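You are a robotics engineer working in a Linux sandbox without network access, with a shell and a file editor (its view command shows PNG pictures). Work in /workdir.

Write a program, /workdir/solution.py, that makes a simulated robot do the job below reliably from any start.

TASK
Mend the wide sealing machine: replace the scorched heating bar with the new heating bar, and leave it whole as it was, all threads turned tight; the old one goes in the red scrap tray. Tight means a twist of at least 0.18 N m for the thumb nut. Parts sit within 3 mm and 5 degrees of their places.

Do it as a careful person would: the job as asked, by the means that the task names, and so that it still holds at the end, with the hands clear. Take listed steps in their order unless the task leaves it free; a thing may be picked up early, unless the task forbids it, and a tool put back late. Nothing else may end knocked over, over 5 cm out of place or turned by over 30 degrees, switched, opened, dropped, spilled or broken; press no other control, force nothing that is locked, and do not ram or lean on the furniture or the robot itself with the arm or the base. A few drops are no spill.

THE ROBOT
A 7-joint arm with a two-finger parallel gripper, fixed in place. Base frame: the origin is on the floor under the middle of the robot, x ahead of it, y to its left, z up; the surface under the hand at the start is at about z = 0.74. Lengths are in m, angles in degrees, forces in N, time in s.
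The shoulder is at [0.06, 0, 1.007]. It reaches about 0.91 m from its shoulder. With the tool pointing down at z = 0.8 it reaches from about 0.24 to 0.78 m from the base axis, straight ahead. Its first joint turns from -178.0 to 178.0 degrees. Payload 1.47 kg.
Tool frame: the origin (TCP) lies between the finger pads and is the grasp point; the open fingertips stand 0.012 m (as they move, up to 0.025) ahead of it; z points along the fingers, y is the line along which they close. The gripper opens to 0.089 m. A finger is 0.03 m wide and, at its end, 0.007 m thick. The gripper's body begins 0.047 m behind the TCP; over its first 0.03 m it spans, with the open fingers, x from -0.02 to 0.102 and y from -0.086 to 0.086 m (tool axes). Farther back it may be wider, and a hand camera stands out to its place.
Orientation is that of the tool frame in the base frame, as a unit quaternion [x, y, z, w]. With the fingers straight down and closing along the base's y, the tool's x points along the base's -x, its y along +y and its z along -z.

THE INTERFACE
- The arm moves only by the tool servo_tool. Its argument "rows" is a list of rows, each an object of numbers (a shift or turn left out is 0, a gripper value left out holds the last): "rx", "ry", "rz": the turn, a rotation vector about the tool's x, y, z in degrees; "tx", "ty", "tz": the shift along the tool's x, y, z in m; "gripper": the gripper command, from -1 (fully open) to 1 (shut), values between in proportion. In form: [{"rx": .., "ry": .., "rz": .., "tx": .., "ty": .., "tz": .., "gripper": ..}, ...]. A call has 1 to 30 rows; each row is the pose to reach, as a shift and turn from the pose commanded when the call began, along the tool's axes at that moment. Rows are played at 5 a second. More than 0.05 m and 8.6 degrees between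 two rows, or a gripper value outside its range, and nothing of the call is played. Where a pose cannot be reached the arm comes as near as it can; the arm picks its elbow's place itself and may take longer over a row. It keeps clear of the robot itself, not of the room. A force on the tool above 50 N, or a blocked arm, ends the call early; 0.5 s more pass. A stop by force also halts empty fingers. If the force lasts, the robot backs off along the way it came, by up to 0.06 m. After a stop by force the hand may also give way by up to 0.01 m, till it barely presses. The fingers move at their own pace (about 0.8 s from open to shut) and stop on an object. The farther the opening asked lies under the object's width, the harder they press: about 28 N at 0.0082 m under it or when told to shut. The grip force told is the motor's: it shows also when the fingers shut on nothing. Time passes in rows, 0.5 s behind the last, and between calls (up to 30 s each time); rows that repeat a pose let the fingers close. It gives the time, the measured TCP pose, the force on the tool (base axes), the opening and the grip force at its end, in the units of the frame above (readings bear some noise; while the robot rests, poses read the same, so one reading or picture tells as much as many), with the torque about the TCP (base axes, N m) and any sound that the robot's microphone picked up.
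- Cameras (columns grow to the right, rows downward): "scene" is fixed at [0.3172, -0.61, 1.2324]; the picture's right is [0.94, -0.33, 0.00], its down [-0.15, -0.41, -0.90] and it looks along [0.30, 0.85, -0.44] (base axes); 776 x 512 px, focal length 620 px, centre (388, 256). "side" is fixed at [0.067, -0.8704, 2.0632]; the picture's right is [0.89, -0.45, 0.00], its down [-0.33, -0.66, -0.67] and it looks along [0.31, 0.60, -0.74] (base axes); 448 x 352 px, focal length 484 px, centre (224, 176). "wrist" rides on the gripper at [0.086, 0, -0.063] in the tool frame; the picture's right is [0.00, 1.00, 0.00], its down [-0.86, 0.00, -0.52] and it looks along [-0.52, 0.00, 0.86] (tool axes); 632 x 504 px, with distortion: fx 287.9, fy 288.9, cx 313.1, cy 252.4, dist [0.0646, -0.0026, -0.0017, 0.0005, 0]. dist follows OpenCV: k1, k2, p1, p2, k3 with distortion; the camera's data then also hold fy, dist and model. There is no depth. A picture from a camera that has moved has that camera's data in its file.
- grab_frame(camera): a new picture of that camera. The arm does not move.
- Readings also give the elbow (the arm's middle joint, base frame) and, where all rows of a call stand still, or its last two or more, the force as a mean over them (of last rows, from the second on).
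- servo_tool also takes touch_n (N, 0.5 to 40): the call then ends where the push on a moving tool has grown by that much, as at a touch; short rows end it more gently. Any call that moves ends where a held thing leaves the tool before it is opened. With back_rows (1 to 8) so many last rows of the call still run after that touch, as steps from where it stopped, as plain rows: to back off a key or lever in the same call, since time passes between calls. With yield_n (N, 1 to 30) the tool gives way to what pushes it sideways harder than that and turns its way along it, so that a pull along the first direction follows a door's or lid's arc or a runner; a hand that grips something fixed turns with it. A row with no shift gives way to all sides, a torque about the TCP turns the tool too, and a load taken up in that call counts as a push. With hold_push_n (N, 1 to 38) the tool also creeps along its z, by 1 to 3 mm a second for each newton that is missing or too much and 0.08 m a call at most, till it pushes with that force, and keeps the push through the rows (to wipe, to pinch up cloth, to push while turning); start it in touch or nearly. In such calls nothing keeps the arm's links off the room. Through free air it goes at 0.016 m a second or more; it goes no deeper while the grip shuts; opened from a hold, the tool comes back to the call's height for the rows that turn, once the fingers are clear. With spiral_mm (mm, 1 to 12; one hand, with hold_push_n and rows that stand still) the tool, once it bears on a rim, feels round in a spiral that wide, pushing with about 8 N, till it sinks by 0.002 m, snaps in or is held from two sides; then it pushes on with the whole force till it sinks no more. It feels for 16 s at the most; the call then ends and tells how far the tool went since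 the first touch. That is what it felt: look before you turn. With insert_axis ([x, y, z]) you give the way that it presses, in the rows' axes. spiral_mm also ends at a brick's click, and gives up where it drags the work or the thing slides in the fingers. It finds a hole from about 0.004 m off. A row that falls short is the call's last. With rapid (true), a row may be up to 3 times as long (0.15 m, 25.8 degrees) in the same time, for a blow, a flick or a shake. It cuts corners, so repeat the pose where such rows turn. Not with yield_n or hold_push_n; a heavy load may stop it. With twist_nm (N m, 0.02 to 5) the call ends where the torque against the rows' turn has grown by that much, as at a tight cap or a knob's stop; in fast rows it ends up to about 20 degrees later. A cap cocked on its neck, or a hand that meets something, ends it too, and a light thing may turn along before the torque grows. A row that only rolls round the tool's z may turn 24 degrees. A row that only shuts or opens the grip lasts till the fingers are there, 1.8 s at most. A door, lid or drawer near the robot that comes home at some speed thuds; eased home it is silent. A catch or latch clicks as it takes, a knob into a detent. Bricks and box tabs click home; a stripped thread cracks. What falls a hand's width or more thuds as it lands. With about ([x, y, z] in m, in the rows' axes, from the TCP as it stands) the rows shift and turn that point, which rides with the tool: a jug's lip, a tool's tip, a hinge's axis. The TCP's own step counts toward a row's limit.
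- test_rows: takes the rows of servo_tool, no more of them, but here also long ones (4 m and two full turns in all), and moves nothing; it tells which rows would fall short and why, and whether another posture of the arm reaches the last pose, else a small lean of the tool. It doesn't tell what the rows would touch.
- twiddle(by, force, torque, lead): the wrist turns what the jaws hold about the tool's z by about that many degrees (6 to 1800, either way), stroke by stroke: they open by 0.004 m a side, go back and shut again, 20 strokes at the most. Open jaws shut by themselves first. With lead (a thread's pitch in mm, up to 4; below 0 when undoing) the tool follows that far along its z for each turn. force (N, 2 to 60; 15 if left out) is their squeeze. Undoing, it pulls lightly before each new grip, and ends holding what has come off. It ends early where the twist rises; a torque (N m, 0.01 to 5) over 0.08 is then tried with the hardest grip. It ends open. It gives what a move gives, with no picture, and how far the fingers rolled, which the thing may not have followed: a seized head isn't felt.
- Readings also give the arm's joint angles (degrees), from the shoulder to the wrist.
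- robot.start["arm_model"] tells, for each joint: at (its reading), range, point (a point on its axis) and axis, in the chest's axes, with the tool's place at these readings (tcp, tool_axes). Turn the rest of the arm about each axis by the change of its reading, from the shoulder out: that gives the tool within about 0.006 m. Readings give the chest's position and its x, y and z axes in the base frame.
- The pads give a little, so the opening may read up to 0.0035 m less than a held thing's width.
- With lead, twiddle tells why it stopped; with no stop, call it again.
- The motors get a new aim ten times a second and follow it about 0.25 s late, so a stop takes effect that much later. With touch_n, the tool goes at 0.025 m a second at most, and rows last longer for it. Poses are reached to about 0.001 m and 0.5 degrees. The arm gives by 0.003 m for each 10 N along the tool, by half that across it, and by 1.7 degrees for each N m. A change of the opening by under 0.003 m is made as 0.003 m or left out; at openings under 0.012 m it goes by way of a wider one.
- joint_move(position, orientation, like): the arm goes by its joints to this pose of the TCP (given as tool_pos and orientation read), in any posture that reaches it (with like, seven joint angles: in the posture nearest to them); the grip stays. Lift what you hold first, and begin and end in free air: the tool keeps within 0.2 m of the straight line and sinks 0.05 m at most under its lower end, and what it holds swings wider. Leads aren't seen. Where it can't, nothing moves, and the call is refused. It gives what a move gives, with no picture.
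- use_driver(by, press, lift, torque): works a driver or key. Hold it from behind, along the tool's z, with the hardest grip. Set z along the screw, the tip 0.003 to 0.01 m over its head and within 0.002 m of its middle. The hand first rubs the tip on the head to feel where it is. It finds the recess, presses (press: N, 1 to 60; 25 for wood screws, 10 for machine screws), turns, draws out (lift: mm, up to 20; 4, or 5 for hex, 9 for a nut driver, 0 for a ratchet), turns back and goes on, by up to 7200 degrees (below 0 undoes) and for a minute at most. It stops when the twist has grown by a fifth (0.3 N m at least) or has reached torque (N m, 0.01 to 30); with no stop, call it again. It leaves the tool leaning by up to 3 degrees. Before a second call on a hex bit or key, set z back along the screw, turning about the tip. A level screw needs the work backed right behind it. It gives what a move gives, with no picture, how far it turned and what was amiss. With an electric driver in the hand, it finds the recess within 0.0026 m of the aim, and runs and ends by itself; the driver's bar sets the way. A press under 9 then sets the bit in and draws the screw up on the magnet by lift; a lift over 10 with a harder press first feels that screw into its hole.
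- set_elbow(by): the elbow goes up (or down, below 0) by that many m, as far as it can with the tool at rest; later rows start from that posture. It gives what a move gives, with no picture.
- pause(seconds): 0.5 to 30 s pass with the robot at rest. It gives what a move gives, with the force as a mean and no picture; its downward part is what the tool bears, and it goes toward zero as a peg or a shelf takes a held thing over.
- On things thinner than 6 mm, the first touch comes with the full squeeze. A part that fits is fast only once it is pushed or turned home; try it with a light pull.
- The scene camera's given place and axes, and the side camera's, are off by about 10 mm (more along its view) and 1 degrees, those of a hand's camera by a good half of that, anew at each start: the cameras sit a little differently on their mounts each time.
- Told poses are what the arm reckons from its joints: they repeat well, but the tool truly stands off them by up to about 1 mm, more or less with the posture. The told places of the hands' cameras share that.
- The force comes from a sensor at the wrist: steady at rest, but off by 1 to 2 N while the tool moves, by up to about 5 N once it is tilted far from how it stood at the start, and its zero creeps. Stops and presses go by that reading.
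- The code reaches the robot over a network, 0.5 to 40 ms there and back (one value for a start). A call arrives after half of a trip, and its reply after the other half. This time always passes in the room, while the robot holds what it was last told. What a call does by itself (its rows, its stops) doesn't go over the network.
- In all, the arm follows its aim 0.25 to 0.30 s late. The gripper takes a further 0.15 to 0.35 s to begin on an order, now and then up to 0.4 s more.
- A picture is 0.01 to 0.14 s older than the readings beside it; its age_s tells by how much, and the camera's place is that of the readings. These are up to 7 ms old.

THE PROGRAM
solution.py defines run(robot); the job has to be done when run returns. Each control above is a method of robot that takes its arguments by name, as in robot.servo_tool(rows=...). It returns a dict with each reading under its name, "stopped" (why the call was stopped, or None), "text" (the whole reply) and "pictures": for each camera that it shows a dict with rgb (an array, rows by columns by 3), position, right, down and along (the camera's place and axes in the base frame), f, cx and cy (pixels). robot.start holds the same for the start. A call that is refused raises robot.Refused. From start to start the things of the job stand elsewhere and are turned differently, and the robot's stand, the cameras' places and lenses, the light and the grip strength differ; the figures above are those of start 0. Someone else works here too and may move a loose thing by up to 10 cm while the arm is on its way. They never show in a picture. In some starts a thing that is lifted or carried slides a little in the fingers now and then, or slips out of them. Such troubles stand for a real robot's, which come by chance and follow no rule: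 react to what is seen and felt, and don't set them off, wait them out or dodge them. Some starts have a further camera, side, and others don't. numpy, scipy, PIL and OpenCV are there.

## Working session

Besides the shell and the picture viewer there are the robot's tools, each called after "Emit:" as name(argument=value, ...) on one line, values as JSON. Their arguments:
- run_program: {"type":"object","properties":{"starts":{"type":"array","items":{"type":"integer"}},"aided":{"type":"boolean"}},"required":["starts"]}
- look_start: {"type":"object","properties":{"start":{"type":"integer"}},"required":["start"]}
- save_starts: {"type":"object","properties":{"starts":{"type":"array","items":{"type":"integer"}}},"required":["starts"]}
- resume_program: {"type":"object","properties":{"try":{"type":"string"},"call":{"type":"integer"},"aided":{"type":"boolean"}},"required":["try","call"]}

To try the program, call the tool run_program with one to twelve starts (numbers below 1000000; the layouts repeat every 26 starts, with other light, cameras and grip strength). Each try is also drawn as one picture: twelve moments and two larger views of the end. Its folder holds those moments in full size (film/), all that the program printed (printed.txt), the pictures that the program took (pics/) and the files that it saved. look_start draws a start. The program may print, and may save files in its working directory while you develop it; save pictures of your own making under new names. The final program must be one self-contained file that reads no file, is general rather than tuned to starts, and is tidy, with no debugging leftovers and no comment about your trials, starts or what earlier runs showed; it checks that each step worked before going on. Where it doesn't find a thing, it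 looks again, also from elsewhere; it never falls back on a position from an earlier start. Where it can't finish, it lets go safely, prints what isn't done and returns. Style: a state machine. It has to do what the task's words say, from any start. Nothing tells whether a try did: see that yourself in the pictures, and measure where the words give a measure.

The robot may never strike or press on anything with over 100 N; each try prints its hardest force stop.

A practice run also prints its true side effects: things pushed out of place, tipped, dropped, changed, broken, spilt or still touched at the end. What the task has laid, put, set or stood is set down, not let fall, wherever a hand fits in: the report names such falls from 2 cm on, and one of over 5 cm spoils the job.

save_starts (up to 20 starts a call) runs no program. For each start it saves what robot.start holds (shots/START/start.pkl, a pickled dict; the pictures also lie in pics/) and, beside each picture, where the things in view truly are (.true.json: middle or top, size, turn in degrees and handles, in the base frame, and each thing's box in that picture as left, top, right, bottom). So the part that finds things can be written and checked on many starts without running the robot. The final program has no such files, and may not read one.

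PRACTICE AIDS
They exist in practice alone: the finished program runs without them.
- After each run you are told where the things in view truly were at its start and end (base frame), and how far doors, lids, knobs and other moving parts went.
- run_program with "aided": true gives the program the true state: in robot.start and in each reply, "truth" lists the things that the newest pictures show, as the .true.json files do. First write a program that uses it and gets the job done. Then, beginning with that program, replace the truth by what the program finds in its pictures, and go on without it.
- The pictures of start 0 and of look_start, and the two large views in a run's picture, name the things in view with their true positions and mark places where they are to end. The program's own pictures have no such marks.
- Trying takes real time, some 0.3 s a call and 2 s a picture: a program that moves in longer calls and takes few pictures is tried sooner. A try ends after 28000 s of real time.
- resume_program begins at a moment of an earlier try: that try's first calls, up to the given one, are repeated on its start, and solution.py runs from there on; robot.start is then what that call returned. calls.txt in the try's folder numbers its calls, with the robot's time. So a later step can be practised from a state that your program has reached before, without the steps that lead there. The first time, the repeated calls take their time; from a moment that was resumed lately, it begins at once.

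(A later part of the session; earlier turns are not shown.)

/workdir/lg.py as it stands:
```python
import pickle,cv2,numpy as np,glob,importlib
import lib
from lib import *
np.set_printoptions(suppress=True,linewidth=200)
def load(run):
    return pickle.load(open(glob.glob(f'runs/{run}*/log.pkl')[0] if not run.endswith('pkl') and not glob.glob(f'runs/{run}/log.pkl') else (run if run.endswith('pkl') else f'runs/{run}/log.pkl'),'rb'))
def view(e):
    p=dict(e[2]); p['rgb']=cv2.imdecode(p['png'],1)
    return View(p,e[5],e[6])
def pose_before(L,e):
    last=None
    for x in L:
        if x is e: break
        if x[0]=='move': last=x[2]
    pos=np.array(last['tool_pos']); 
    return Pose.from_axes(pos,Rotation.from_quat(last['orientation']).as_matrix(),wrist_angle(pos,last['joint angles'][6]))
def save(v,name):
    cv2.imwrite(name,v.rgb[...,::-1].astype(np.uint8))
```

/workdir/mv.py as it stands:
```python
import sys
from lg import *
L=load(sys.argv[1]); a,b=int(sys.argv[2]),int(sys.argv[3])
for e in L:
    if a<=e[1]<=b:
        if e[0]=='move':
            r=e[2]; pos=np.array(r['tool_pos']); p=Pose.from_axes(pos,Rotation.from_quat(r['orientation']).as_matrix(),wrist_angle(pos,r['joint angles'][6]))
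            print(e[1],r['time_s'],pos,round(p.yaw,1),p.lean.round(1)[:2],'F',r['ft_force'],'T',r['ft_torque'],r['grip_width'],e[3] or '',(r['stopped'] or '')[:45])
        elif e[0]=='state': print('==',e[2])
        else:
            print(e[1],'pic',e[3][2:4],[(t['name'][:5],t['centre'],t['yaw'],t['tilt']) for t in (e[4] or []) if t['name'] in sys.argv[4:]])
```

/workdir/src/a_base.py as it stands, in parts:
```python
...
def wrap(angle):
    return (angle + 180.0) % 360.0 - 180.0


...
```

Emit:
run_program(starts=[7,8,9,10,11,12,13,14,15,16,17,18], aided=true)

```text
start 7: the program ran to its end; ended at 739 s after 367 calls; force stops 0; side effects: none; picture: runs/017_start7/film.png
truly, at the start (base frame, m): new heating bar middle [0.722, -0.069, 0.756], turned 166.0 degrees; thumb nut middle [0.63, 0.298, 0.817], turned -90.0 degrees; thumb nut middle [0.63, 0.062, 0.817], turned -90.0 degrees; scorched heating bar middle [0.63, 0.18, 0.801], turned -90.0 degrees; scrap tray top [0.69, 0.45, 0.744], turned -90.0 degrees
truly, at the end (base frame, m): new heating bar middle [0.63, 0.181, 0.801], turned 90.0 degrees; thumb nut middle [0.63, 0.298, 0.817], turned -73.0 degrees; thumb nut middle [0.63, 0.062, 0.817], turned -86.0 degrees; scorched heating bar middle [0.689, 0.451, 0.75], turned 1.0 degrees; scrap tray top [0.69, 0.45, 0.744], turned -90.0 degrees; press bar middle [0.749, 0.18, 0.908], turned to 100.0 degrees (shut 0.0, open 100.0); leaflet middle [0.969, 0.18, 0.873], turned -90.0 degrees; red scrap tray middle [0.69, 0.45, 0.754], turned -90.0 degrees; bar rest middle [0.68, -0.095, 0.746], turned 0.0 degrees
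truly, parts that move: press bar turns from 0 (shut) to 100 (open) degrees: 100 at the start, 100 to 100 on the way, 100 at the end
   !! 28 34.2 [0.6294, 0.2997, 0.9767] 0.0601  {'out of reach, approached as far as the arm can': 'row 1 (row 1: the arm is stretched; short by 0.004 m and 0.0 degrees)'}
Thumb nut 1 is tight at 0.39 N m.
Thumb nut 2 is tight at 0.43 N m.
Done: the old bar is in the scrap tray, the new one is in its place, and both nuts are tight.
real 894 calls 367 sim 739.0

start 8: the program ran to its end; ended at 740 s after 356 calls; force stops 0; side effects: none; picture: runs/017_start8/film.png
truly, at the start (base frame, m): new heating bar middle [0.677, -0.077, 0.758], turned 7.0 degrees; thumb nut middle [0.63, 0.298, 0.817], turned -90.0 degrees; thumb nut middle [0.63, 0.062, 0.817], turned -90.0 degrees; scorched heating bar middle [0.63, 0.18, 0.801], turned -90.0 degrees; scrap tray top [0.69, 0.45, 0.744], turned -90.0 degrees
truly, at the end (base frame, m): new heating bar middle [0.63, 0.18, 0.801], turned 90.0 degrees; thumb nut middle [0.63, 0.298, 0.817], turned -75.0 degrees; thumb nut middle [0.63, 0.062, 0.817], turned -80.0 degrees; scorched heating bar middle [0.69, 0.451, 0.75], turned 1.0 degrees; scrap tray top [0.69, 0.45, 0.744], turned -90.0 degrees; press bar middle [0.749, 0.18, 0.908], turned to 100.0 degrees (shut 0.0, open 100.0); leaflet middle [0.978, 0.204, 0.873], turned -91.0 degrees; red scrap tray middle [0.69, 0.45, 0.754], turned -90.0 degrees; bar rest middle [0.68, -0.095, 0.746], turned 0.0 degrees
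truly, parts that move: press bar turns from 0 (shut) to 100 (open) degrees: 100 at the start, 100 to 100 on the way, 100 at the end
   !! 28 35.7 [0.6293, 0.2984, 0.9755] 0.0601  {'out of reach, approached as far as the arm can': 'row 1 (row 1: the arm is stretched; short by 0.005 m and 0.0 degrees)'}
calibrate: the arm didn't get to [0.63  0.3   0.979] (None)
   !! 30 37.5 [0.6286, 0.2977, 0.9808] 0.0601  {'out of reach, approached as far as the arm can': 'row 1 (row 1: the arm is stretched; short by 0.011 m and 0.0 degrees)'}
Thumb nut 1 is tight at 0.36 N m.
Thumb nut 2 is tight at 0.36 N m.
Done: the old bar is in the scrap tray, the new one is in its place, and both nuts are tight.
real 808 calls 356 sim 740.0

start 9: the program ran to its end; ended at 1120 s after 571 calls; force stops 0; side effects: none; picture: runs/017_start9/film.png
truly, at the start (base frame, m): new heating bar middle [0.651, -0.202, 0.751], turned -41.0 degrees; thumb nut middle [0.58, 0.198, 0.817], turned -90.0 degrees; thumb nut middle [0.58, -0.038, 0.817], turned -90.0 degrees; scorched heating bar middle [0.58, 0.08, 0.801], turned -90.0 degrees; scrap tray top [0.64, 0.35, 0.744], turned -90.0 degrees
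truly, at the end (base frame, m): new heating bar middle [0.58, 0.08, 0.801], turned -90.0 degrees; thumb nut middle [0.58, 0.198, 0.817], turned -123.0 degrees; thumb nut middle [0.58, -0.038, 0.817], turned -138.0 degrees; scorched heating bar middle [0.641, 0.351, 0.75], turned -1.0 degrees; scrap tray top [0.64, 0.35, 0.744], turned -90.0 degrees; press bar middle [0.699, 0.08, 0.908], turned to 100.0 degrees (shut 0.0, open 100.0); leaflet middle [0.916, 0.029, 0.873], turned -89.0 degrees; red scrap tray middle [0.64, 0.35, 0.754], turned -90.0 degrees; bar rest middle [0.63, -0.195, 0.746], turned 0.0 degrees
truly, parts that move: press bar turns from 0 (shut) to 100 (open) degrees: 100 at the start, 100 to 100 on the way, 100 at the end
   !! 138 308.2 [0.4974, 0.1835, 0.8599] 0.0 stopped in row 4: the held thing left the tool; the commanded pose is  {'heard': 'thud'}
park_nut: the held thing has left the fingers
seat_new_bar: the heating bar doesn't show in the fingers
recover: the arm didn't get to [0.403 0.162 0.98 ] (None)
take_nut: a thumb nut has gone from its place
Thumb nut 1 is tight at 0.37 N m.
   !! 387 762.4 [0.5174, 0.1231, 0.8598] 0.0 stopped in row 5: the held thing left the tool; the commanded pose is  
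start_nut: the held thing has left the fingers
take_nut: the thumb nut doesn't stand straight in the fingers
take_nut: the thumb nut doesn't stand straight in the fingers
   !! 455 873.5 [0.4667, 0.084, 0.8697] 0.0595  {'heard': 'thud'}
Thumb nut 2 is tight at 0.39 N m.
Done: the old bar is in the scrap tray, the new one is in its place, and both nuts are tight.
real 1285 calls 571 sim 1119.5

start 10: the program ran to its end; ended at 686 s after 330 calls; force stops 0; side effects: none; picture: runs/017_start10/film.png
truly, at the start (base frame, m): new heating bar middle [0.628, -0.299, 0.746], turned -180.0 degrees; thumb nut middle [0.53, 0.148, 0.817], turned -90.0 degrees; thumb nut middle [0.53, -0.088, 0.817], turned -90.0 degrees; scorched heating bar middle [0.53, 0.03, 0.801], turned -90.0 degrees; scrap tray top [0.59, 0.3, 0.744], turned -90.0 degrees; press bar middle [0.649, 0.03, 0.908], turned to 100.0 degrees (shut 0.0, open 100.0); bar rest middle [0.58, -0.245, 0.746], turned 0.0 degrees; soy cracker pack middle [0.479, -0.403, 0.767], turned -16.0 degrees; leaflet middle [0.805, 0.004, 0.873], turned -88.0 degrees; shrimp cracker pack middle [0.56, -0.403, 0.767], turned 95.0 degrees
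truly, at the end (base frame, m): new heating bar middle [0.53, 0.03, 0.801], turned -90.0 degrees; thumb nut middle [0.53, 0.148, 0.817], turned -80.0 degrees; thumb nut middle [0.53, -0.088, 0.817], turned -70.0 degrees; scorched heating bar middle [0.59, 0.301, 0.75], turned 1.0 degrees; scrap tray top [0.59, 0.3, 0.744], turned -90.0 degrees; press bar middle [0.649, 0.03, 0.908], turned to 100.0 degrees (shut 0.0, open 100.0); leaflet middle [0.805, 0.004, 0.873], turned -88.0 degrees; red scrap tray middle [0.59, 0.3, 0.754], turned -90.0 degrees; bar rest middle [0.58, -0.245, 0.746], turned 0.0 degrees
truly, parts that move: press bar turns from 0 (shut) to 100 (open) degrees: 100 at the start, 100 to 100 on the way, 100 at the end
Thumb nut 1 is tight at 0.33 N m.
Thumb nut 2 is tight at 0.35 N m.
Done: the old bar is in the scrap tray, the new one is in its place, and both nuts are tight.
real 826 calls 330 sim 686.0

start 11: the program ran to its end; ended at 688 s after 342 calls; force stops 0; side effects: none; picture: runs/017_start11/film.png
truly, at the start (base frame, m): new heating bar middle [0.594, -0.279, 0.755], turned -162.0 degrees; thumb nut middle [0.58, 0.098, 0.817], turned -90.0 degrees; thumb nut middle [0.58, -0.138, 0.817], turned -90.0 degrees; scorched heating bar middle [0.58, -0.02, 0.801], turned -90.0 degrees; scrap tray top [0.64, 0.25, 0.744], turned -90.0 degrees; red scrap tray middle [0.64, 0.25, 0.754], turned -90.0 degrees; press bar middle [0.699, -0.02, 0.908], turned to 100.0 degrees (shut 0.0, open 100.0)
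truly, at the end (base frame, m): new heating bar middle [0.581, -0.02, 0.801], turned -90.0 degrees; thumb nut middle [0.58, 0.098, 0.817], turned -82.0 degrees; thumb nut middle [0.58, -0.138, 0.817], turned -71.0 degrees; scorched heating bar middle [0.641, 0.251, 0.75], turned 1.0 degrees; scrap tray top [0.64, 0.25, 0.744], turned -90.0 degrees; press bar middle [0.699, -0.02, 0.908], turned to 100.0 degrees (shut 0.0, open 100.0); leaflet middle [0.893, -0.043, 0.873], turned -99.0 degrees; bar rest middle [0.637, -0.284, 0.746], turned 0.0 degrees; red scrap tray middle [0.64, 0.25, 0.754], turned -90.0 degrees
truly, parts that move: press bar turns from 0 (shut) to 100 (open) degrees: 100 at the start, 100 to 100 on the way, 100 at the end
take_bar: the heating bar isn't where it was
Thumb nut 1 is tight at 0.37 N m.
Thumb nut 2 is tight at 0.41 N m.
Done: the old bar is in the scrap tray, the new one is in its place, and both nuts are tight.
real 830 calls 342 sim 688.5

start 12: the program ran to its end; ended at 719 s after 356 calls; force stops 0; side effects: none; picture: runs/017_start12/film.png
truly, at the start (base frame, m): new heating bar middle [0.586, -0.18, 0.753], turned -143.0 degrees; thumb nut middle [0.53, 0.148, 0.817], turned -90.0 degrees; thumb nut middle [0.53, -0.088, 0.817], turned -90.0 degrees; scorched heating bar middle [0.53, 0.03, 0.801], turned -90.0 degrees; scrap tray top [0.59, 0.3, 0.744], turned -90.0 degrees; soy cracker pack middle [0.479, -0.403, 0.767], turned -16.0 degrees; bar rest middle [0.58, -0.245, 0.746], turned 0.0 degrees; shrimp cracker pack middle [0.56, -0.403, 0.767], turned 95.0 degrees; press bar middle [0.649, 0.03, 0.908], turned to 100.0 degrees (shut 0.0, open 100.0); soy cracker pack middle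 [0.479, -0.484, 0.767], turned -53.0 degrees; soy cracker pack middle [0.641, -0.403, 0.767], turned -154.0 degrees; seaweed cracker pack middle [0.56, -0.484, 0.767], turned 58.0 degrees
truly, at the end (base frame, m): new heating bar middle [0.531, 0.029, 0.801], turned -90.0 degrees; thumb nut middle [0.53, 0.148, 0.817], turned -89.0 degrees; thumb nut middle [0.53, -0.088, 0.817], turned -75.0 degrees; scorched heating bar middle [0.591, 0.302, 0.75], turned -1.0 degrees; scrap tray top [0.59, 0.3, 0.744], turned -90.0 degrees; press bar middle [0.649, 0.03, 0.908], turned to 100.0 degrees (shut 0.0, open 100.0); leaflet middle [0.836, -0.017, 0.873], turned -85.0 degrees; red scrap tray middle [0.59, 0.3, 0.754], turned -90.0 degrees; bar rest middle [0.58, -0.245, 0.746], turned 0.0 degrees
truly, parts that move: press bar turns from 0 (shut) to 100 (open) degrees: 100 at the start, 100 to 100 on the way, 100 at the end
calibrate: the pictures of the thumb nuts don't agree
Thumb nut 1 is tight at 0.46 N m.
Thumb nut 2 is tight at 0.32 N m.
Done: the old bar is in the scrap tray, the new one is in its place, and both nuts are tight.
real 832 calls 356 sim 718.8

start 13: the program ran to its end; ended at 689 s after 322 calls; force stops 0; side effects: none; picture: runs/017_start13/film.png
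truly, at the start (base frame, m): new heating bar middle [0.553, -0.064, 0.746], turned -169.0 degrees; thumb nut middle [0.58, 0.248, 0.817], turned -90.0 degrees; thumb nut middle [0.58, 0.012, 0.817], turned -90.0 degrees; scorched heating bar middle [0.58, 0.13, 0.801], turned -90.0 degrees; scrap tray top [0.64, 0.4, 0.744], turned -90.0 degrees; soy cracker pack middle [0.529, -0.303, 0.767], turned -16.0 degrees; shrimp cracker pack middle [0.61, -0.303, 0.767], turned 95.0 degrees; bar rest middle [0.63, -0.145, 0.746], turned 0.0 degrees; soy cracker pack middle [0.529, -0.384, 0.767], turned -53.0 degrees; press bar middle [0.699, 0.13, 0.908], turned to 100.0 degrees (shut 0.0, open 100.0); seaweed cracker pack middle [0.61, -0.384, 0.767], turned 58.0 degrees; soy cracker pack middle [0.691, -0.303, 0.767], turned -154.0 degrees
truly, at the end (base frame, m): new heating bar middle [0.581, 0.13, 0.801], turned -90.0 degrees; thumb nut middle [0.58, 0.248, 0.817], turned -73.0 degrees; thumb nut middle [0.58, 0.012, 0.817], turned -104.0 degrees; scorched heating bar middle [0.639, 0.402, 0.75], turned -179.0 degrees; scrap tray top [0.64, 0.4, 0.744], turned -90.0 degrees; press bar middle [0.699, 0.13, 0.908], turned to 100.0 degrees (shut 0.0, open 100.0); leaflet middle [0.9, 0.074, 0.873], turned -88.0 degrees; red scrap tray middle [0.64, 0.4, 0.754], turned -90.0 degrees; bar rest middle [0.63, -0.145, 0.746], turned 0.0 degrees
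truly, parts that move: press bar turns from 0 (shut) to 100 (open) degrees: 100 at the start, 100 to 100 on the way, 100 at the end
Thumb nut 1 is tight at 0.42 N m.
Thumb nut 2 is tight at 0.35 N m.
Done: the old bar is in the scrap tray, the new one is in its place, and both nuts are tight.
real 775 calls 322 sim 689.3

start 14: the program ran to its end; ended at 672 s after 328 calls; force stops 0; side effects: none; picture: runs/017_start14/film.png
truly, at the start (base frame, m): new heating bar middle [0.548, -0.251, 0.758], turned -15.0 degrees; thumb nut middle [0.53, 0.148, 0.817], turned -90.0 degrees; thumb nut middle [0.53, -0.088, 0.817], turned -90.0 degrees; scorched heating bar middle [0.53, 0.03, 0.801], turned -90.0 degrees; scrap tray top [0.59, 0.3, 0.744], turned -90.0 degrees; press bar middle [0.649, 0.03, 0.908], turned to 100.0 degrees (shut 0.0, open 100.0); red scrap tray middle [0.59, 0.3, 0.754], turned -90.0 degrees
truly, at the end (base frame, m): new heating bar middle [0.531, 0.031, 0.801], turned -90.0 degrees; thumb nut middle [0.53, 0.148, 0.817], turned -78.0 degrees; thumb nut middle [0.53, -0.088, 0.817], turned -71.0 degrees; scorched heating bar middle [0.589, 0.302, 0.75], turned 1.0 degrees; scrap tray top [0.59, 0.3, 0.744], turned -90.0 degrees; press bar middle [0.649, 0.03, 0.908], turned to 100.0 degrees (shut 0.0, open 100.0); leaflet middle [0.831, -0.042, 0.873], turned -99.0 degrees; red scrap tray middle [0.59, 0.3, 0.754], turned -90.0 degrees; bar rest middle [0.571, -0.256, 0.746], turned 12.0 degrees
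truly, parts that move: press bar turns from 0 (shut) to 100 (open) degrees: 100 at the start, 100 to 100 on the way, 100 at the end
Thumb nut 1 is tight at 0.36 N m.
Thumb nut 2 is tight at 0.36 N m.
Done: the old bar is in the scrap tray, the new one is in its place, and both nuts are tight.
real 768 calls 328 sim 672.3

start 15: the program ran to its end; ended at 678 s after 329 calls; force stops 0; side effects: none; picture: runs/017_start15/film.png
truly, at the start (base frame, m): new heating bar middle [0.437, -0.082, 0.746], turned -1.0 degrees; thumb nut middle [0.53, 0.248, 0.817], turned -90.0 degrees; thumb nut middle [0.53, 0.012, 0.817], turned -90.0 degrees; scorched heating bar middle [0.53, 0.13, 0.801], turned -90.0 degrees; scrap tray top [0.59, 0.4, 0.744], turned -90.0 degrees; press bar middle [0.649, 0.13, 0.908], turned to 100.0 degrees (shut 0.0, open 100.0); bar rest middle [0.58, -0.145, 0.746], turned 0.0 degrees; soy cracker pack middle [0.479, -0.303, 0.767], turned -16.0 degrees; shrimp cracker pack middle [0.56, -0.303, 0.767], turned 95.0 degrees
truly, at the end (base frame, m): new heating bar middle [0.53, 0.13, 0.801], turned -90.0 degrees; thumb nut middle [0.53, 0.248, 0.817], turned -76.0 degrees; thumb nut middle [0.53, 0.012, 0.817], turned -106.0 degrees; scorched heating bar middle [0.592, 0.401, 0.75], turned 1.0 degrees; scrap tray top [0.59, 0.4, 0.744], turned -90.0 degrees; press bar middle [0.649, 0.13, 0.908], turned to 100.0 degrees (shut 0.0, open 100.0); leaflet middle [0.866, 0.073, 0.873], turned -89.0 degrees; red scrap tray middle [0.59, 0.4, 0.754], turned -90.0 degrees; bar rest middle [0.58, -0.145, 0.746], turned 0.0 degrees
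truly, parts that move: press bar turns from 0 (shut) to 100 (open) degrees: 100 at the start, 100 to 100 on the way, 100 at the end
Thumb nut 1 is tight at 0.34 N m.
Thumb nut 2 is tight at 0.35 N m.
Done: the old bar is in the scrap tray, the new one is in its place, and both nuts are tight.
real 802 calls 329 sim 678.3

start 16: the program ran to its end; ended at 669 s after 329 calls; force stops 0; side effects: none; picture: runs/017_start16/film.png
truly, at the start (base frame, m): new heating bar middle [0.538, -0.283, 0.746], turned -176.0 degrees; thumb nut middle [0.53, 0.198, 0.817], turned -90.0 degrees; thumb nut middle [0.53, -0.038, 0.817], turned -90.0 degrees; scorched heating bar middle [0.53, 0.08, 0.801], turned -90.0 degrees; scrap tray top [0.59, 0.35, 0.744], turned -90.0 degrees; red scrap tray middle [0.59, 0.35, 0.754], turned -90.0 degrees; press bar middle [0.649, 0.08, 0.908], turned to 100.0 degrees (shut 0.0, open 100.0)
truly, at the end (base frame, m): new heating bar middle [0.53, 0.08, 0.801], turned -90.0 degrees; thumb nut middle [0.53, 0.198, 0.817], turned -61.0 degrees; thumb nut middle [0.53, -0.038, 0.817], turned -117.0 degrees; scorched heating bar middle [0.589, 0.352, 0.75], turned 1.0 degrees; scrap tray top [0.59, 0.35, 0.744], turned -90.0 degrees; press bar middle [0.649, 0.08, 0.908], turned to 100.0 degrees (shut 0.0, open 100.0); leaflet middle [0.864, 0.056, 0.873], turned -90.0 degrees; red scrap tray middle [0.59, 0.35, 0.754], turned -90.0 degrees; bar rest middle [0.58, -0.195, 0.746], turned 0.0 degrees
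truly, parts that move: press bar turns from 0 (shut) to 100 (open) degrees: 100 at the start, 100 to 100 on the way, 100 at the end
Thumb nut 1 is tight at 0.34 N m.
Thumb nut 2 is tight at 0.36 N m.
Done: the old bar is in the scrap tray, the new one is in its place, and both nuts are tight.
real 776 calls 329 sim 669.3

start 17: the program ran to its end; ended at 682 s after 327 calls; force stops 0; side effects: none; picture: runs/017_start17/film.png
truly, at the start (base frame, m): new heating bar middle [0.63, -0.112, 0.752], turned -134.0 degrees; thumb nut middle [0.53, 0.248, 0.817], turned -90.0 degrees; thumb nut middle [0.53, 0.012, 0.817], turned -90.0 degrees; scorched heating bar middle [0.53, 0.13, 0.801], turned -90.0 degrees; scrap tray top [0.59, 0.4, 0.744], turned -90.0 degrees; press bar middle [0.649, 0.13, 0.908], turned to 100.0 degrees (shut 0.0, open 100.0)
truly, at the end (base frame, m): new heating bar middle [0.53, 0.13, 0.801], turned -90.0 degrees; thumb nut middle [0.53, 0.248, 0.817], turned -72.0 degrees; thumb nut middle [0.53, 0.012, 0.817], turned -109.0 degrees; scorched heating bar middle [0.588, 0.402, 0.75], turned 1.0 degrees; scrap tray top [0.59, 0.4, 0.744], turned -90.0 degrees; press bar middle [0.649, 0.13, 0.908], turned to 100.0 degrees (shut 0.0, open 100.0); leaflet middle [0.873, 0.142, 0.873], turned -92.0 degrees; red scrap tray middle [0.59, 0.4, 0.754], turned -90.0 degrees; bar rest middle [0.611, -0.157, 0.746], turned 26.0 degrees
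truly, parts that move: press bar turns from 0 (shut) to 100 (open) degrees: 100 at the start, 100 to 100 on the way, 100 at the end
Thumb nut 1 is tight at 0.33 N m.
Thumb nut 2 is tight at 0.39 N m.
Done: the old bar is in the scrap tray, the new one is in its place, and both nuts are tight.
real 803 calls 327 sim 681.8

start 18: the program ran to its end; ended at 678 s after 330 calls; force stops 0; side effects: none; picture: runs/017_start18/film.png
truly, at the start (base frame, m): new heating bar middle [0.649, -0.332, 0.746], turned -176.0 degrees; thumb nut middle [0.53, 0.148, 0.817], turned -90.0 degrees; thumb nut middle [0.53, -0.088, 0.817], turned -90.0 degrees; scorched heating bar middle [0.53, 0.03, 0.801], turned -90.0 degrees; scrap tray top [0.59, 0.3, 0.744], turned -90.0 degrees; press bar middle [0.649, 0.03, 0.908], turned to 100.0 degrees (shut 0.0, open 100.0); leaflet middle [0.785, -0.003, 0.873], turned -91.0 degrees
truly, at the end (base frame, m): new heating bar middle [0.531, 0.03, 0.801], turned -90.0 degrees; thumb nut middle [0.53, 0.148, 0.817], turned -80.0 degrees; thumb nut middle [0.53, -0.088, 0.817], turned -77.0 degrees; scorched heating bar middle [0.589, 0.301, 0.75], turned 1.0 degrees; scrap tray top [0.59, 0.3, 0.744], turned -90.0 degrees; press bar middle [0.649, 0.03, 0.908], turned to 100.0 degrees (shut 0.0, open 100.0); leaflet middle [0.785, -0.003, 0.873], turned -91.0 degrees; red scrap tray middle [0.59, 0.3, 0.754], turned -90.0 degrees; bar rest middle [0.58, -0.245, 0.746], turned 0.0 degrees
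truly, parts that move: press bar turns from 0 (shut) to 100 (open) degrees: 100 at the start, 100 to 100 on the way, 100 at the end
Thumb nut 1 is tight at 0.44 N m.
Thumb nut 2 is tight at 0.32 N m.
Done: the old bar is in the scrap tray, the new one is in its place, and both nuts are tight.
real 800 calls 330 sim 678.2
```

```bash
cd /workdir && cat > tr.py <<'EOF'
import sys
from lg import *
name=sys.argv[1]
for run in sys.argv[2:]:
    L=load(run); last=None; st=''
    for e in L:
        if e[0]=='state': st=e[2]
        if e[0]=='pic':
            t=sorted([(tuple(t['centre']),t['yaw'],t['tilt']) for t in e[4] or [] if t['name']==name])
            if t and (last is None or len(t)!=len(last) or any(np.linalg.norm(np.array(a[0])-b[0])>0.0025 or abs(wrap(a[1]-b[1]))>2 for a,b in zip(t,last))):
                print(run,e[1],st,t); last=t
EOF
python3 tr.py 'bar rest' 017_start17 017_start14 017_start11;  python3 tr.py 'new heating bar' 017_start17 017_start14 017_start11 | grep -v 'seat_new\|lower_new'; cat runs/017_start9/states.txt
```

```text
017_start17 2 find_machine [((0.611, -0.157, 0.746), 26.0, 0)]
017_start14 5 calibrate [((0.571, -0.256, 0.746), 12.0, 0)]
017_start11 5 calibrate [((0.63, -0.295, 0.746), 0.0, 0)]
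017_start11 177 take_bar [((0.637, -0.284, 0.746), 0.0, 0)]
017_start17 2 find_machine [((0.63, -0.112, 0.752), -134.0, 3)]
017_start14 3 find_machine [((0.548, -0.251, 0.758), -15.0, 0)]
017_start11 3 find_machine [((0.594, -0.279, 0.755), -162.0, 4)]
017_start11 177 take_bar [((0.608, -0.226, 0.746), -171.0, 0)]
find_machine@0 calibrate@3 survey@32 undo_nut@39 park_nut@80 find_nut@91 undo_nut@94 park_nut@134 recover@138 find_nut@140 move_nut@147 find_nut@163 turn_nut@166 find_nut@177 turn_nut@180 find_nut@191 take_bar@194 scrap_old_bar@204 take_bar@218 seat_new_bar@228 recover@246 recover@254 take_bar@256 seat_new_bar@266 lower_new_bar@291 take_nut@295 recover@299 find_nut@301 move_nut@303 park_nut@308 find_nut@319 take_nut@322 start_nut@327 tighten_nut@336 snug_nut@370 take_nut@378 start_nut@385 recover@387 find_nut@389 move_nut@397 park_nut@402 find_nut@413 take_nut@416 recover@421 find_nut@425 move_nut@427 park_nut@432 find_nut@443 take_nut@446 recover@451 find_nut@454 move_nut@462 find_nut@477 turn_nut@480 find_nut@491 turn_nut@494 find_nut@505 take_nut@508 start_nut@515 tighten_nut@524 snug_nut@556 inspect@566
```

```bash
cd /workdir && python3 mv.py 017_start9 226 294 'new heating bar' | cut -c1-150 | sed 's/ F \[/ F[/; s/  */ /g'
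```

```text
226 469.7 [ 0.5915 -0.1491 0.7721] 318.3 [-0.1 -0. ] F[-0.7, -0.9, 0.1] T [0.13, -0.1, -0.01] 0.0329 {'touch_n': 6} 
227 471.5 [ 0.5915 -0.1491 0.772 ] 318.3 [-0.1 -0. ] F[-0.8, -0.8, 0.0] T [0.11, -0.1, -0.01] 0.024 
228 474.3 [ 0.5909 -0.1487 0.8078] 318.3 [-0.1 0.2] F[-0.6, -0.7, -1.9] T [0.18, 0.01, 0.0] 0.024 {'touch_n': 10} 
== seat_new_bar
229 pic ['held_bar', 'carry_bar'] [('new h', [0.651, -0.201, 0.786], -42.0, 0)]
230 476.0 [ 0.5913 -0.1488 0.8601] 318.4 [-0.1 0.6] F[-0.7, -0.8, -1.7] T [0.22, 0.0, -0.01] 0.024 
231 478.2 [ 0.4278 -0.1483 0.8604] 318.4 [-0.2 0.6] F[-0.6, -0.9, -2.0] T [0.23, 0.03, 0.0] 0.024 
232 481.6 [0.4291 0.1616 0.8599] 269.8 [0.2 0.6] F[-0.8, -1.0, -1.8] T [0.29, -0.12, -0.02] 0.024 
233 483.8 [0.578 0.1605 0.8584] 267.9 [-1. 0.3] F[-6.5, 0.0, -0.8] T [0.1, 0.08, -1.1] 0.0247 
234 pic ['held_bar', 'seat_new_bar'] [('new h', [0.573, 0.081, 0.829], -94.0, 6)]
235 485.2 [0.5754 0.1646 0.8528] 271.5 [-0.8 -4.9] F[-6.5, -0.7, -2.0] T [0.28, 0.06, -1.14] 0.0264 
236 486.2 [0.5796 0.1633 0.8497] 270.4 [-0.3 -4.8] F[-6.0, 0.6, -1.3] T [0.26, 0.07, -1.07] 0.0264 
237 pic ['held_bar', 'line_up'] [('new h', [0.574, 0.081, 0.824], -94.0, 4)]
238 488.9 [0.5759 0.1659 0.8545] 275.3 [-1.6 -7.1] F[-6.8, -2.3, -2.1] T [0.22, 0.14, -1.29] 0.0288 
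239 489.9 [0.5786 0.1661 0.8509] 274.9 [-1.7 -7.2] F[-7.3, 0.4, -1.8] T [0.3, 0.06, -1.29] 0.0288 
240 pic ['held_bar', 'line_up'] [('new h', [0.573, 0.083, 0.826], -94.0, 6)]
241 493.0 [0.5767 0.1698 0.8539] 281.9 [-1.4 -3.9] F[-7.4, -2.9, -1.5] T [0.09, 0.16, -1.43] 0.0329 
242 494.0 [0.5805 0.1701 0.8515] 281.4 [-1.2 -4. ] F[-7.3, 0.8, 0.0] T [-0.08, 0.13, -1.39] 0.0331 
243 pic ['held_bar', 'line_up'] [('new h', [0.574, 0.086, 0.826], -94.0, 4)]
244 495.7 [0.5747 0.1714 0.8512] 286.9 [-1.9 -6.7] F[-8.9, 1.2, -2.4] T [0.46, 0.19, -1.72] 0.0365 
245 496.7 [0.5786 0.1676 0.8479] 286.2 [-2. -7.1] F[-8.8, 1.9, -1.8] T [0.35, 0.11, -1.63] 0.0365 
246 pic ['held_bar', 'line_up'] [('new h', [0.573, 0.081, 0.824], -94.0, 4)]
== recover
247 500.0 [0.5788 0.1665 0.8598] 286.2 [-2.2 -7.4] F[-8.3, -0.6, -2.3] T [0.26, 0.25, -1.59] 0.0367 {'touch_n': 10} 
248 508.0 [0.4028 0.1599 0.86 ] 289.1 [-1.3 -7.5] F[-1.0, -0.7, -2.0] T [0.24, -0.09, 0.02] 0.024 {'touch_n': 10} 
249 513.6 [0.4036 0.1603 0.771 ] 288.9 [-0.8 -8.5] F[-1.1, -0.4, 0.4] T [0.13, -0.13, 0.0] 0.024 {'touch_n': 5} stopped in row 25: the force on the t
250 514.6 [0.4034 0.1609 0.7709] 288.6 [-0.9 -8.2] F[-1.5, 0.0, -0.2] T [-0.07, -0.23, -0.02] 0.024 {'touch_n': 5} stopped in row 2: the force on the
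251 516.2 [0.4039 0.16 0.7709] 288.6 [-1.4 -7.3] F[-0.7, -0.8, -0.4] T [0.12, -0.1, 0.02] 0.0365 
252 517.6 [0.4042 0.1597 0.8202] 288.6 [-1.4 -7.3] F[-0.9, -0.8, -0.6] T [0.11, -0.14, 0.02] 0.0365 
253 519.2 [0.4057 0.1569 0.9795] 288.6 [-0.4 1. ] F[-0.9, -1.0, -0.6] T [0.15, -0.12, -0.01] 0.0365 
254 520.2 [0.4058 0.157 0.9794] 288.6 [-0.4 1. ] F[-0.8, -0.8, -0.8] T [0.12, -0.12, -0.01] 0.0365 
== recover
255 521.6 [0.4067 0.1565 1.0292] 288.6 [-0.4 1. ] F[-1.1, -1.0, -0.7] T [0.15, -0.17, 0.0] 0.0365 
256 522.8 [0.4056 0.1576 0.9793] 288.6 [-0.4 1. ] F[-1.2, -0.8, -0.4] T [0.12, -0.17, -0.01] 0.0365 
== take_bar
257 524.0 [0.4058 0.1576 1.0195] 288.6 [-0.4 1. ] F[-0.8, -0.5, -0.6] T [0.07, -0.11, 0.0] 0.0365 
258 525.4 [0.4101 0.1015 1.0188] 269.7 [-0.3 0.5] F[-0.8, -0.7, -0.3] T [0.11, -0.12, -0.01] 0.0888 
259 pic ['look_over', 'search'] [('new h', [0.421, 0.077, 0.746], -75.0, 0)]
260 528.1 [0.4124 0.1097 0.8407] 284.4 [-0.4 0.1] F[-1.0, -0.7, -0.4] T [0.1, -0.16, -0.01] 0.0331 
261 pic ['take_bar', 'g'] [('new h', [0.421, 0.077, 0.746], -75.0, 0)]
262 531.7 [0.4126 0.1097 0.7909] 284.4 [0.1 0.1] F[-1.1, -0.5, -0.5] T [0.08, -0.16, 0.0] 0.0331 {'touch_n': 6} 
263 pic ['take_bar', 'g'] [('new h', [0.421, 0.077, 0.746], -75.0, 0)]
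264 534.0 [0.4124 0.1101 0.7658] 284.4 [0.1 0.1] F[-1.2, -0.9, -0.3] T [0.15, -0.18, 0.0] 0.0331 {'touch_n': 6} 
265 535.6 [0.4124 0.11 0.7658] 284.4 [0.1 0.1] F[-0.9, -0.6, -0.5] T [0.12, -0.13, -0.01] 0.024 
266 538.4 [0.4118 0.1102 0.802 ] 284.4 [0.1 0.2] F[-1.2, -0.7, -2.0] T [0.17, -0.17, 0.0] 0.024 {'touch_n': 10} 
== seat_new_bar
267 pic ['held_bar', 'carry_bar'] [('new h', [0.421, 0.077, 0.782], -75.0, 0)]
268 540.2 [0.4128 0.1101 0.8576] 284.4 [0.1 0.4] F[-1.2, -0.9, -2.4] T [0.2, -0.16, -0.01] 0.024 
269 541.6 [0.4755 0.1139 0.8573] 270.2 [0.2 0.3] F[-1.1, -0.7, -2.0] T [0.17, -0.17, 0.0] 0.024 
270 543.4 [0.5801 0.1146 0.8575] 269.8 [-0. 0.5] F[-1.0, -0.9, -2.3] T [0.18, -0.15, -0.02] 0.024 
271 pic ['held_bar', 'seat_new_bar'] [('new h', [0.58, 0.08, 0.837], -90.0, 0)]
272 544.5 [0.5769 0.1177 0.8526] 271.5 [0. 0.5] F[-1.4, -0.8, -2.3] T [0.17, -0.22, -0.01] 0.024 
273 545.5 [0.5797 0.114 0.8488] 270.3 [0. 0.6] F[-1.4, -0.7, -2.3] T [0.17, -0.21, -0.01] 0.024 
274 pic ['held_bar', 'line_up'] [('new h', [0.58, 0.08, 0.828], -90.0, 1)]
275 546.7 [0.5759 0.1173 0.8524] 271.3 [0.1 0.2] F[-1.1, -0.7, -2.6] T [0.17, -0.15, 0.0] 0.024 
276 547.7 [0.5787 0.1143 0.8487] 269.7 [0.2 0.5] F[-1.1, -1.0, -2.5] T [0.21, -0.16, -0.01] 0.024 
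277 pic ['held_bar', 'line_up'] [('new h', [0.579, 0.08, 0.829], -90.0, 0)]
278 548.8 [0.5766 0.1171 0.8526] 271.6 [0.1 0.6] F[-0.9, -1.1, -2.4] T [0.22, -0.13, 0.0] 0.024 
279 549.8 [0.5799 0.1143 0.8483] 270.2 [0.1 0.7] F[-1.1, -1.0, -2.3] T [0.21, -0.15, -0.01] 0.024 
280 pic ['held_bar', 'line_up'] [('new h', [0.58, 0.08, 0.828], -90.0, 1)]
281 551.0 [0.5766 0.1179 0.8533] 271.6 [0.1 0.6] F[-1.4, -0.9, -2.1] T [0.21, -0.19, -0.01] 0.024 
282 552.0 [0.5802 0.1144 0.8488] 270.0 [0.1 0.7] F[-1.5, -1.0, -2.3] T [0.21, -0.21, 0.0] 0.024 
283 pic ['held_bar', 'line_up'] [('new h', [0.58, 0.08, 0.829], -90.0, 1)]
284 553.1 [0.5759 0.1173 0.8523] 271.0 [0.2 0.4] F[-1.0, -0.7, -2.5] T [0.17, -0.15, -0.01] 0.024 
285 554.1 [0.5796 0.1151 0.8488] 270.0 [-0.2 0.3] F[-1.3, -0.6, -2.3] T [0.15, -0.18, -0.01] 0.024 
286 pic ['held_bar', 'line_up'] [('new h', [0.58, 0.081, 0.829], -90.0, 0)]
287 555.3 [0.576 0.1168 0.8527] 271.5 [-0.2 0.4] F[-1.0, -0.9, -2.4] T [0.2, -0.15, -0.01] 0.024 
288 556.3 [0.5795 0.1139 0.8492] 270.0 [0.2 0.7] F[-1.5, -0.5, -2.3] T [0.12, -0.22, -0.01] 0.024 
289 pic ['held_bar', 'line_up'] [('new h', [0.58, 0.08, 0.829], -90.0, 1)]
290 558.6 [0.5793 0.1136 0.8402] 270.0 [0.2 0.7] F[-1.0, -0.9, -2.4] T [0.19, -0.16, -0.01] 0.024 {'touch_n': 10} 
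291 pic ['held_bar', 'seat_new_bar'] [('new h', [0.58, 0.079, 0.82], -90.0, 1)]
== lower_new_bar
292 560.8 [0.58 0.1137 0.821 ] 269.8 [0.3 0.3] F[-1.4, -0.7, 2.0] T [0.05, -0.1, -0.01] 0.024 {'touch_n': 6} 
293 563.0 [0.58 0.1137 0.8209] 269.8 [0.2 0.3] F[-0.9, -0.7, -0.9] T [0.11, -0.13, 0.0] 0.0336 
294 564.4 [0.5794 0.1139 0.8688] 269.8 [0.3 0.3] F[-1.3, -1.2, -0.7] T [0.18, -0.19, -0.01] 0.0336 
```

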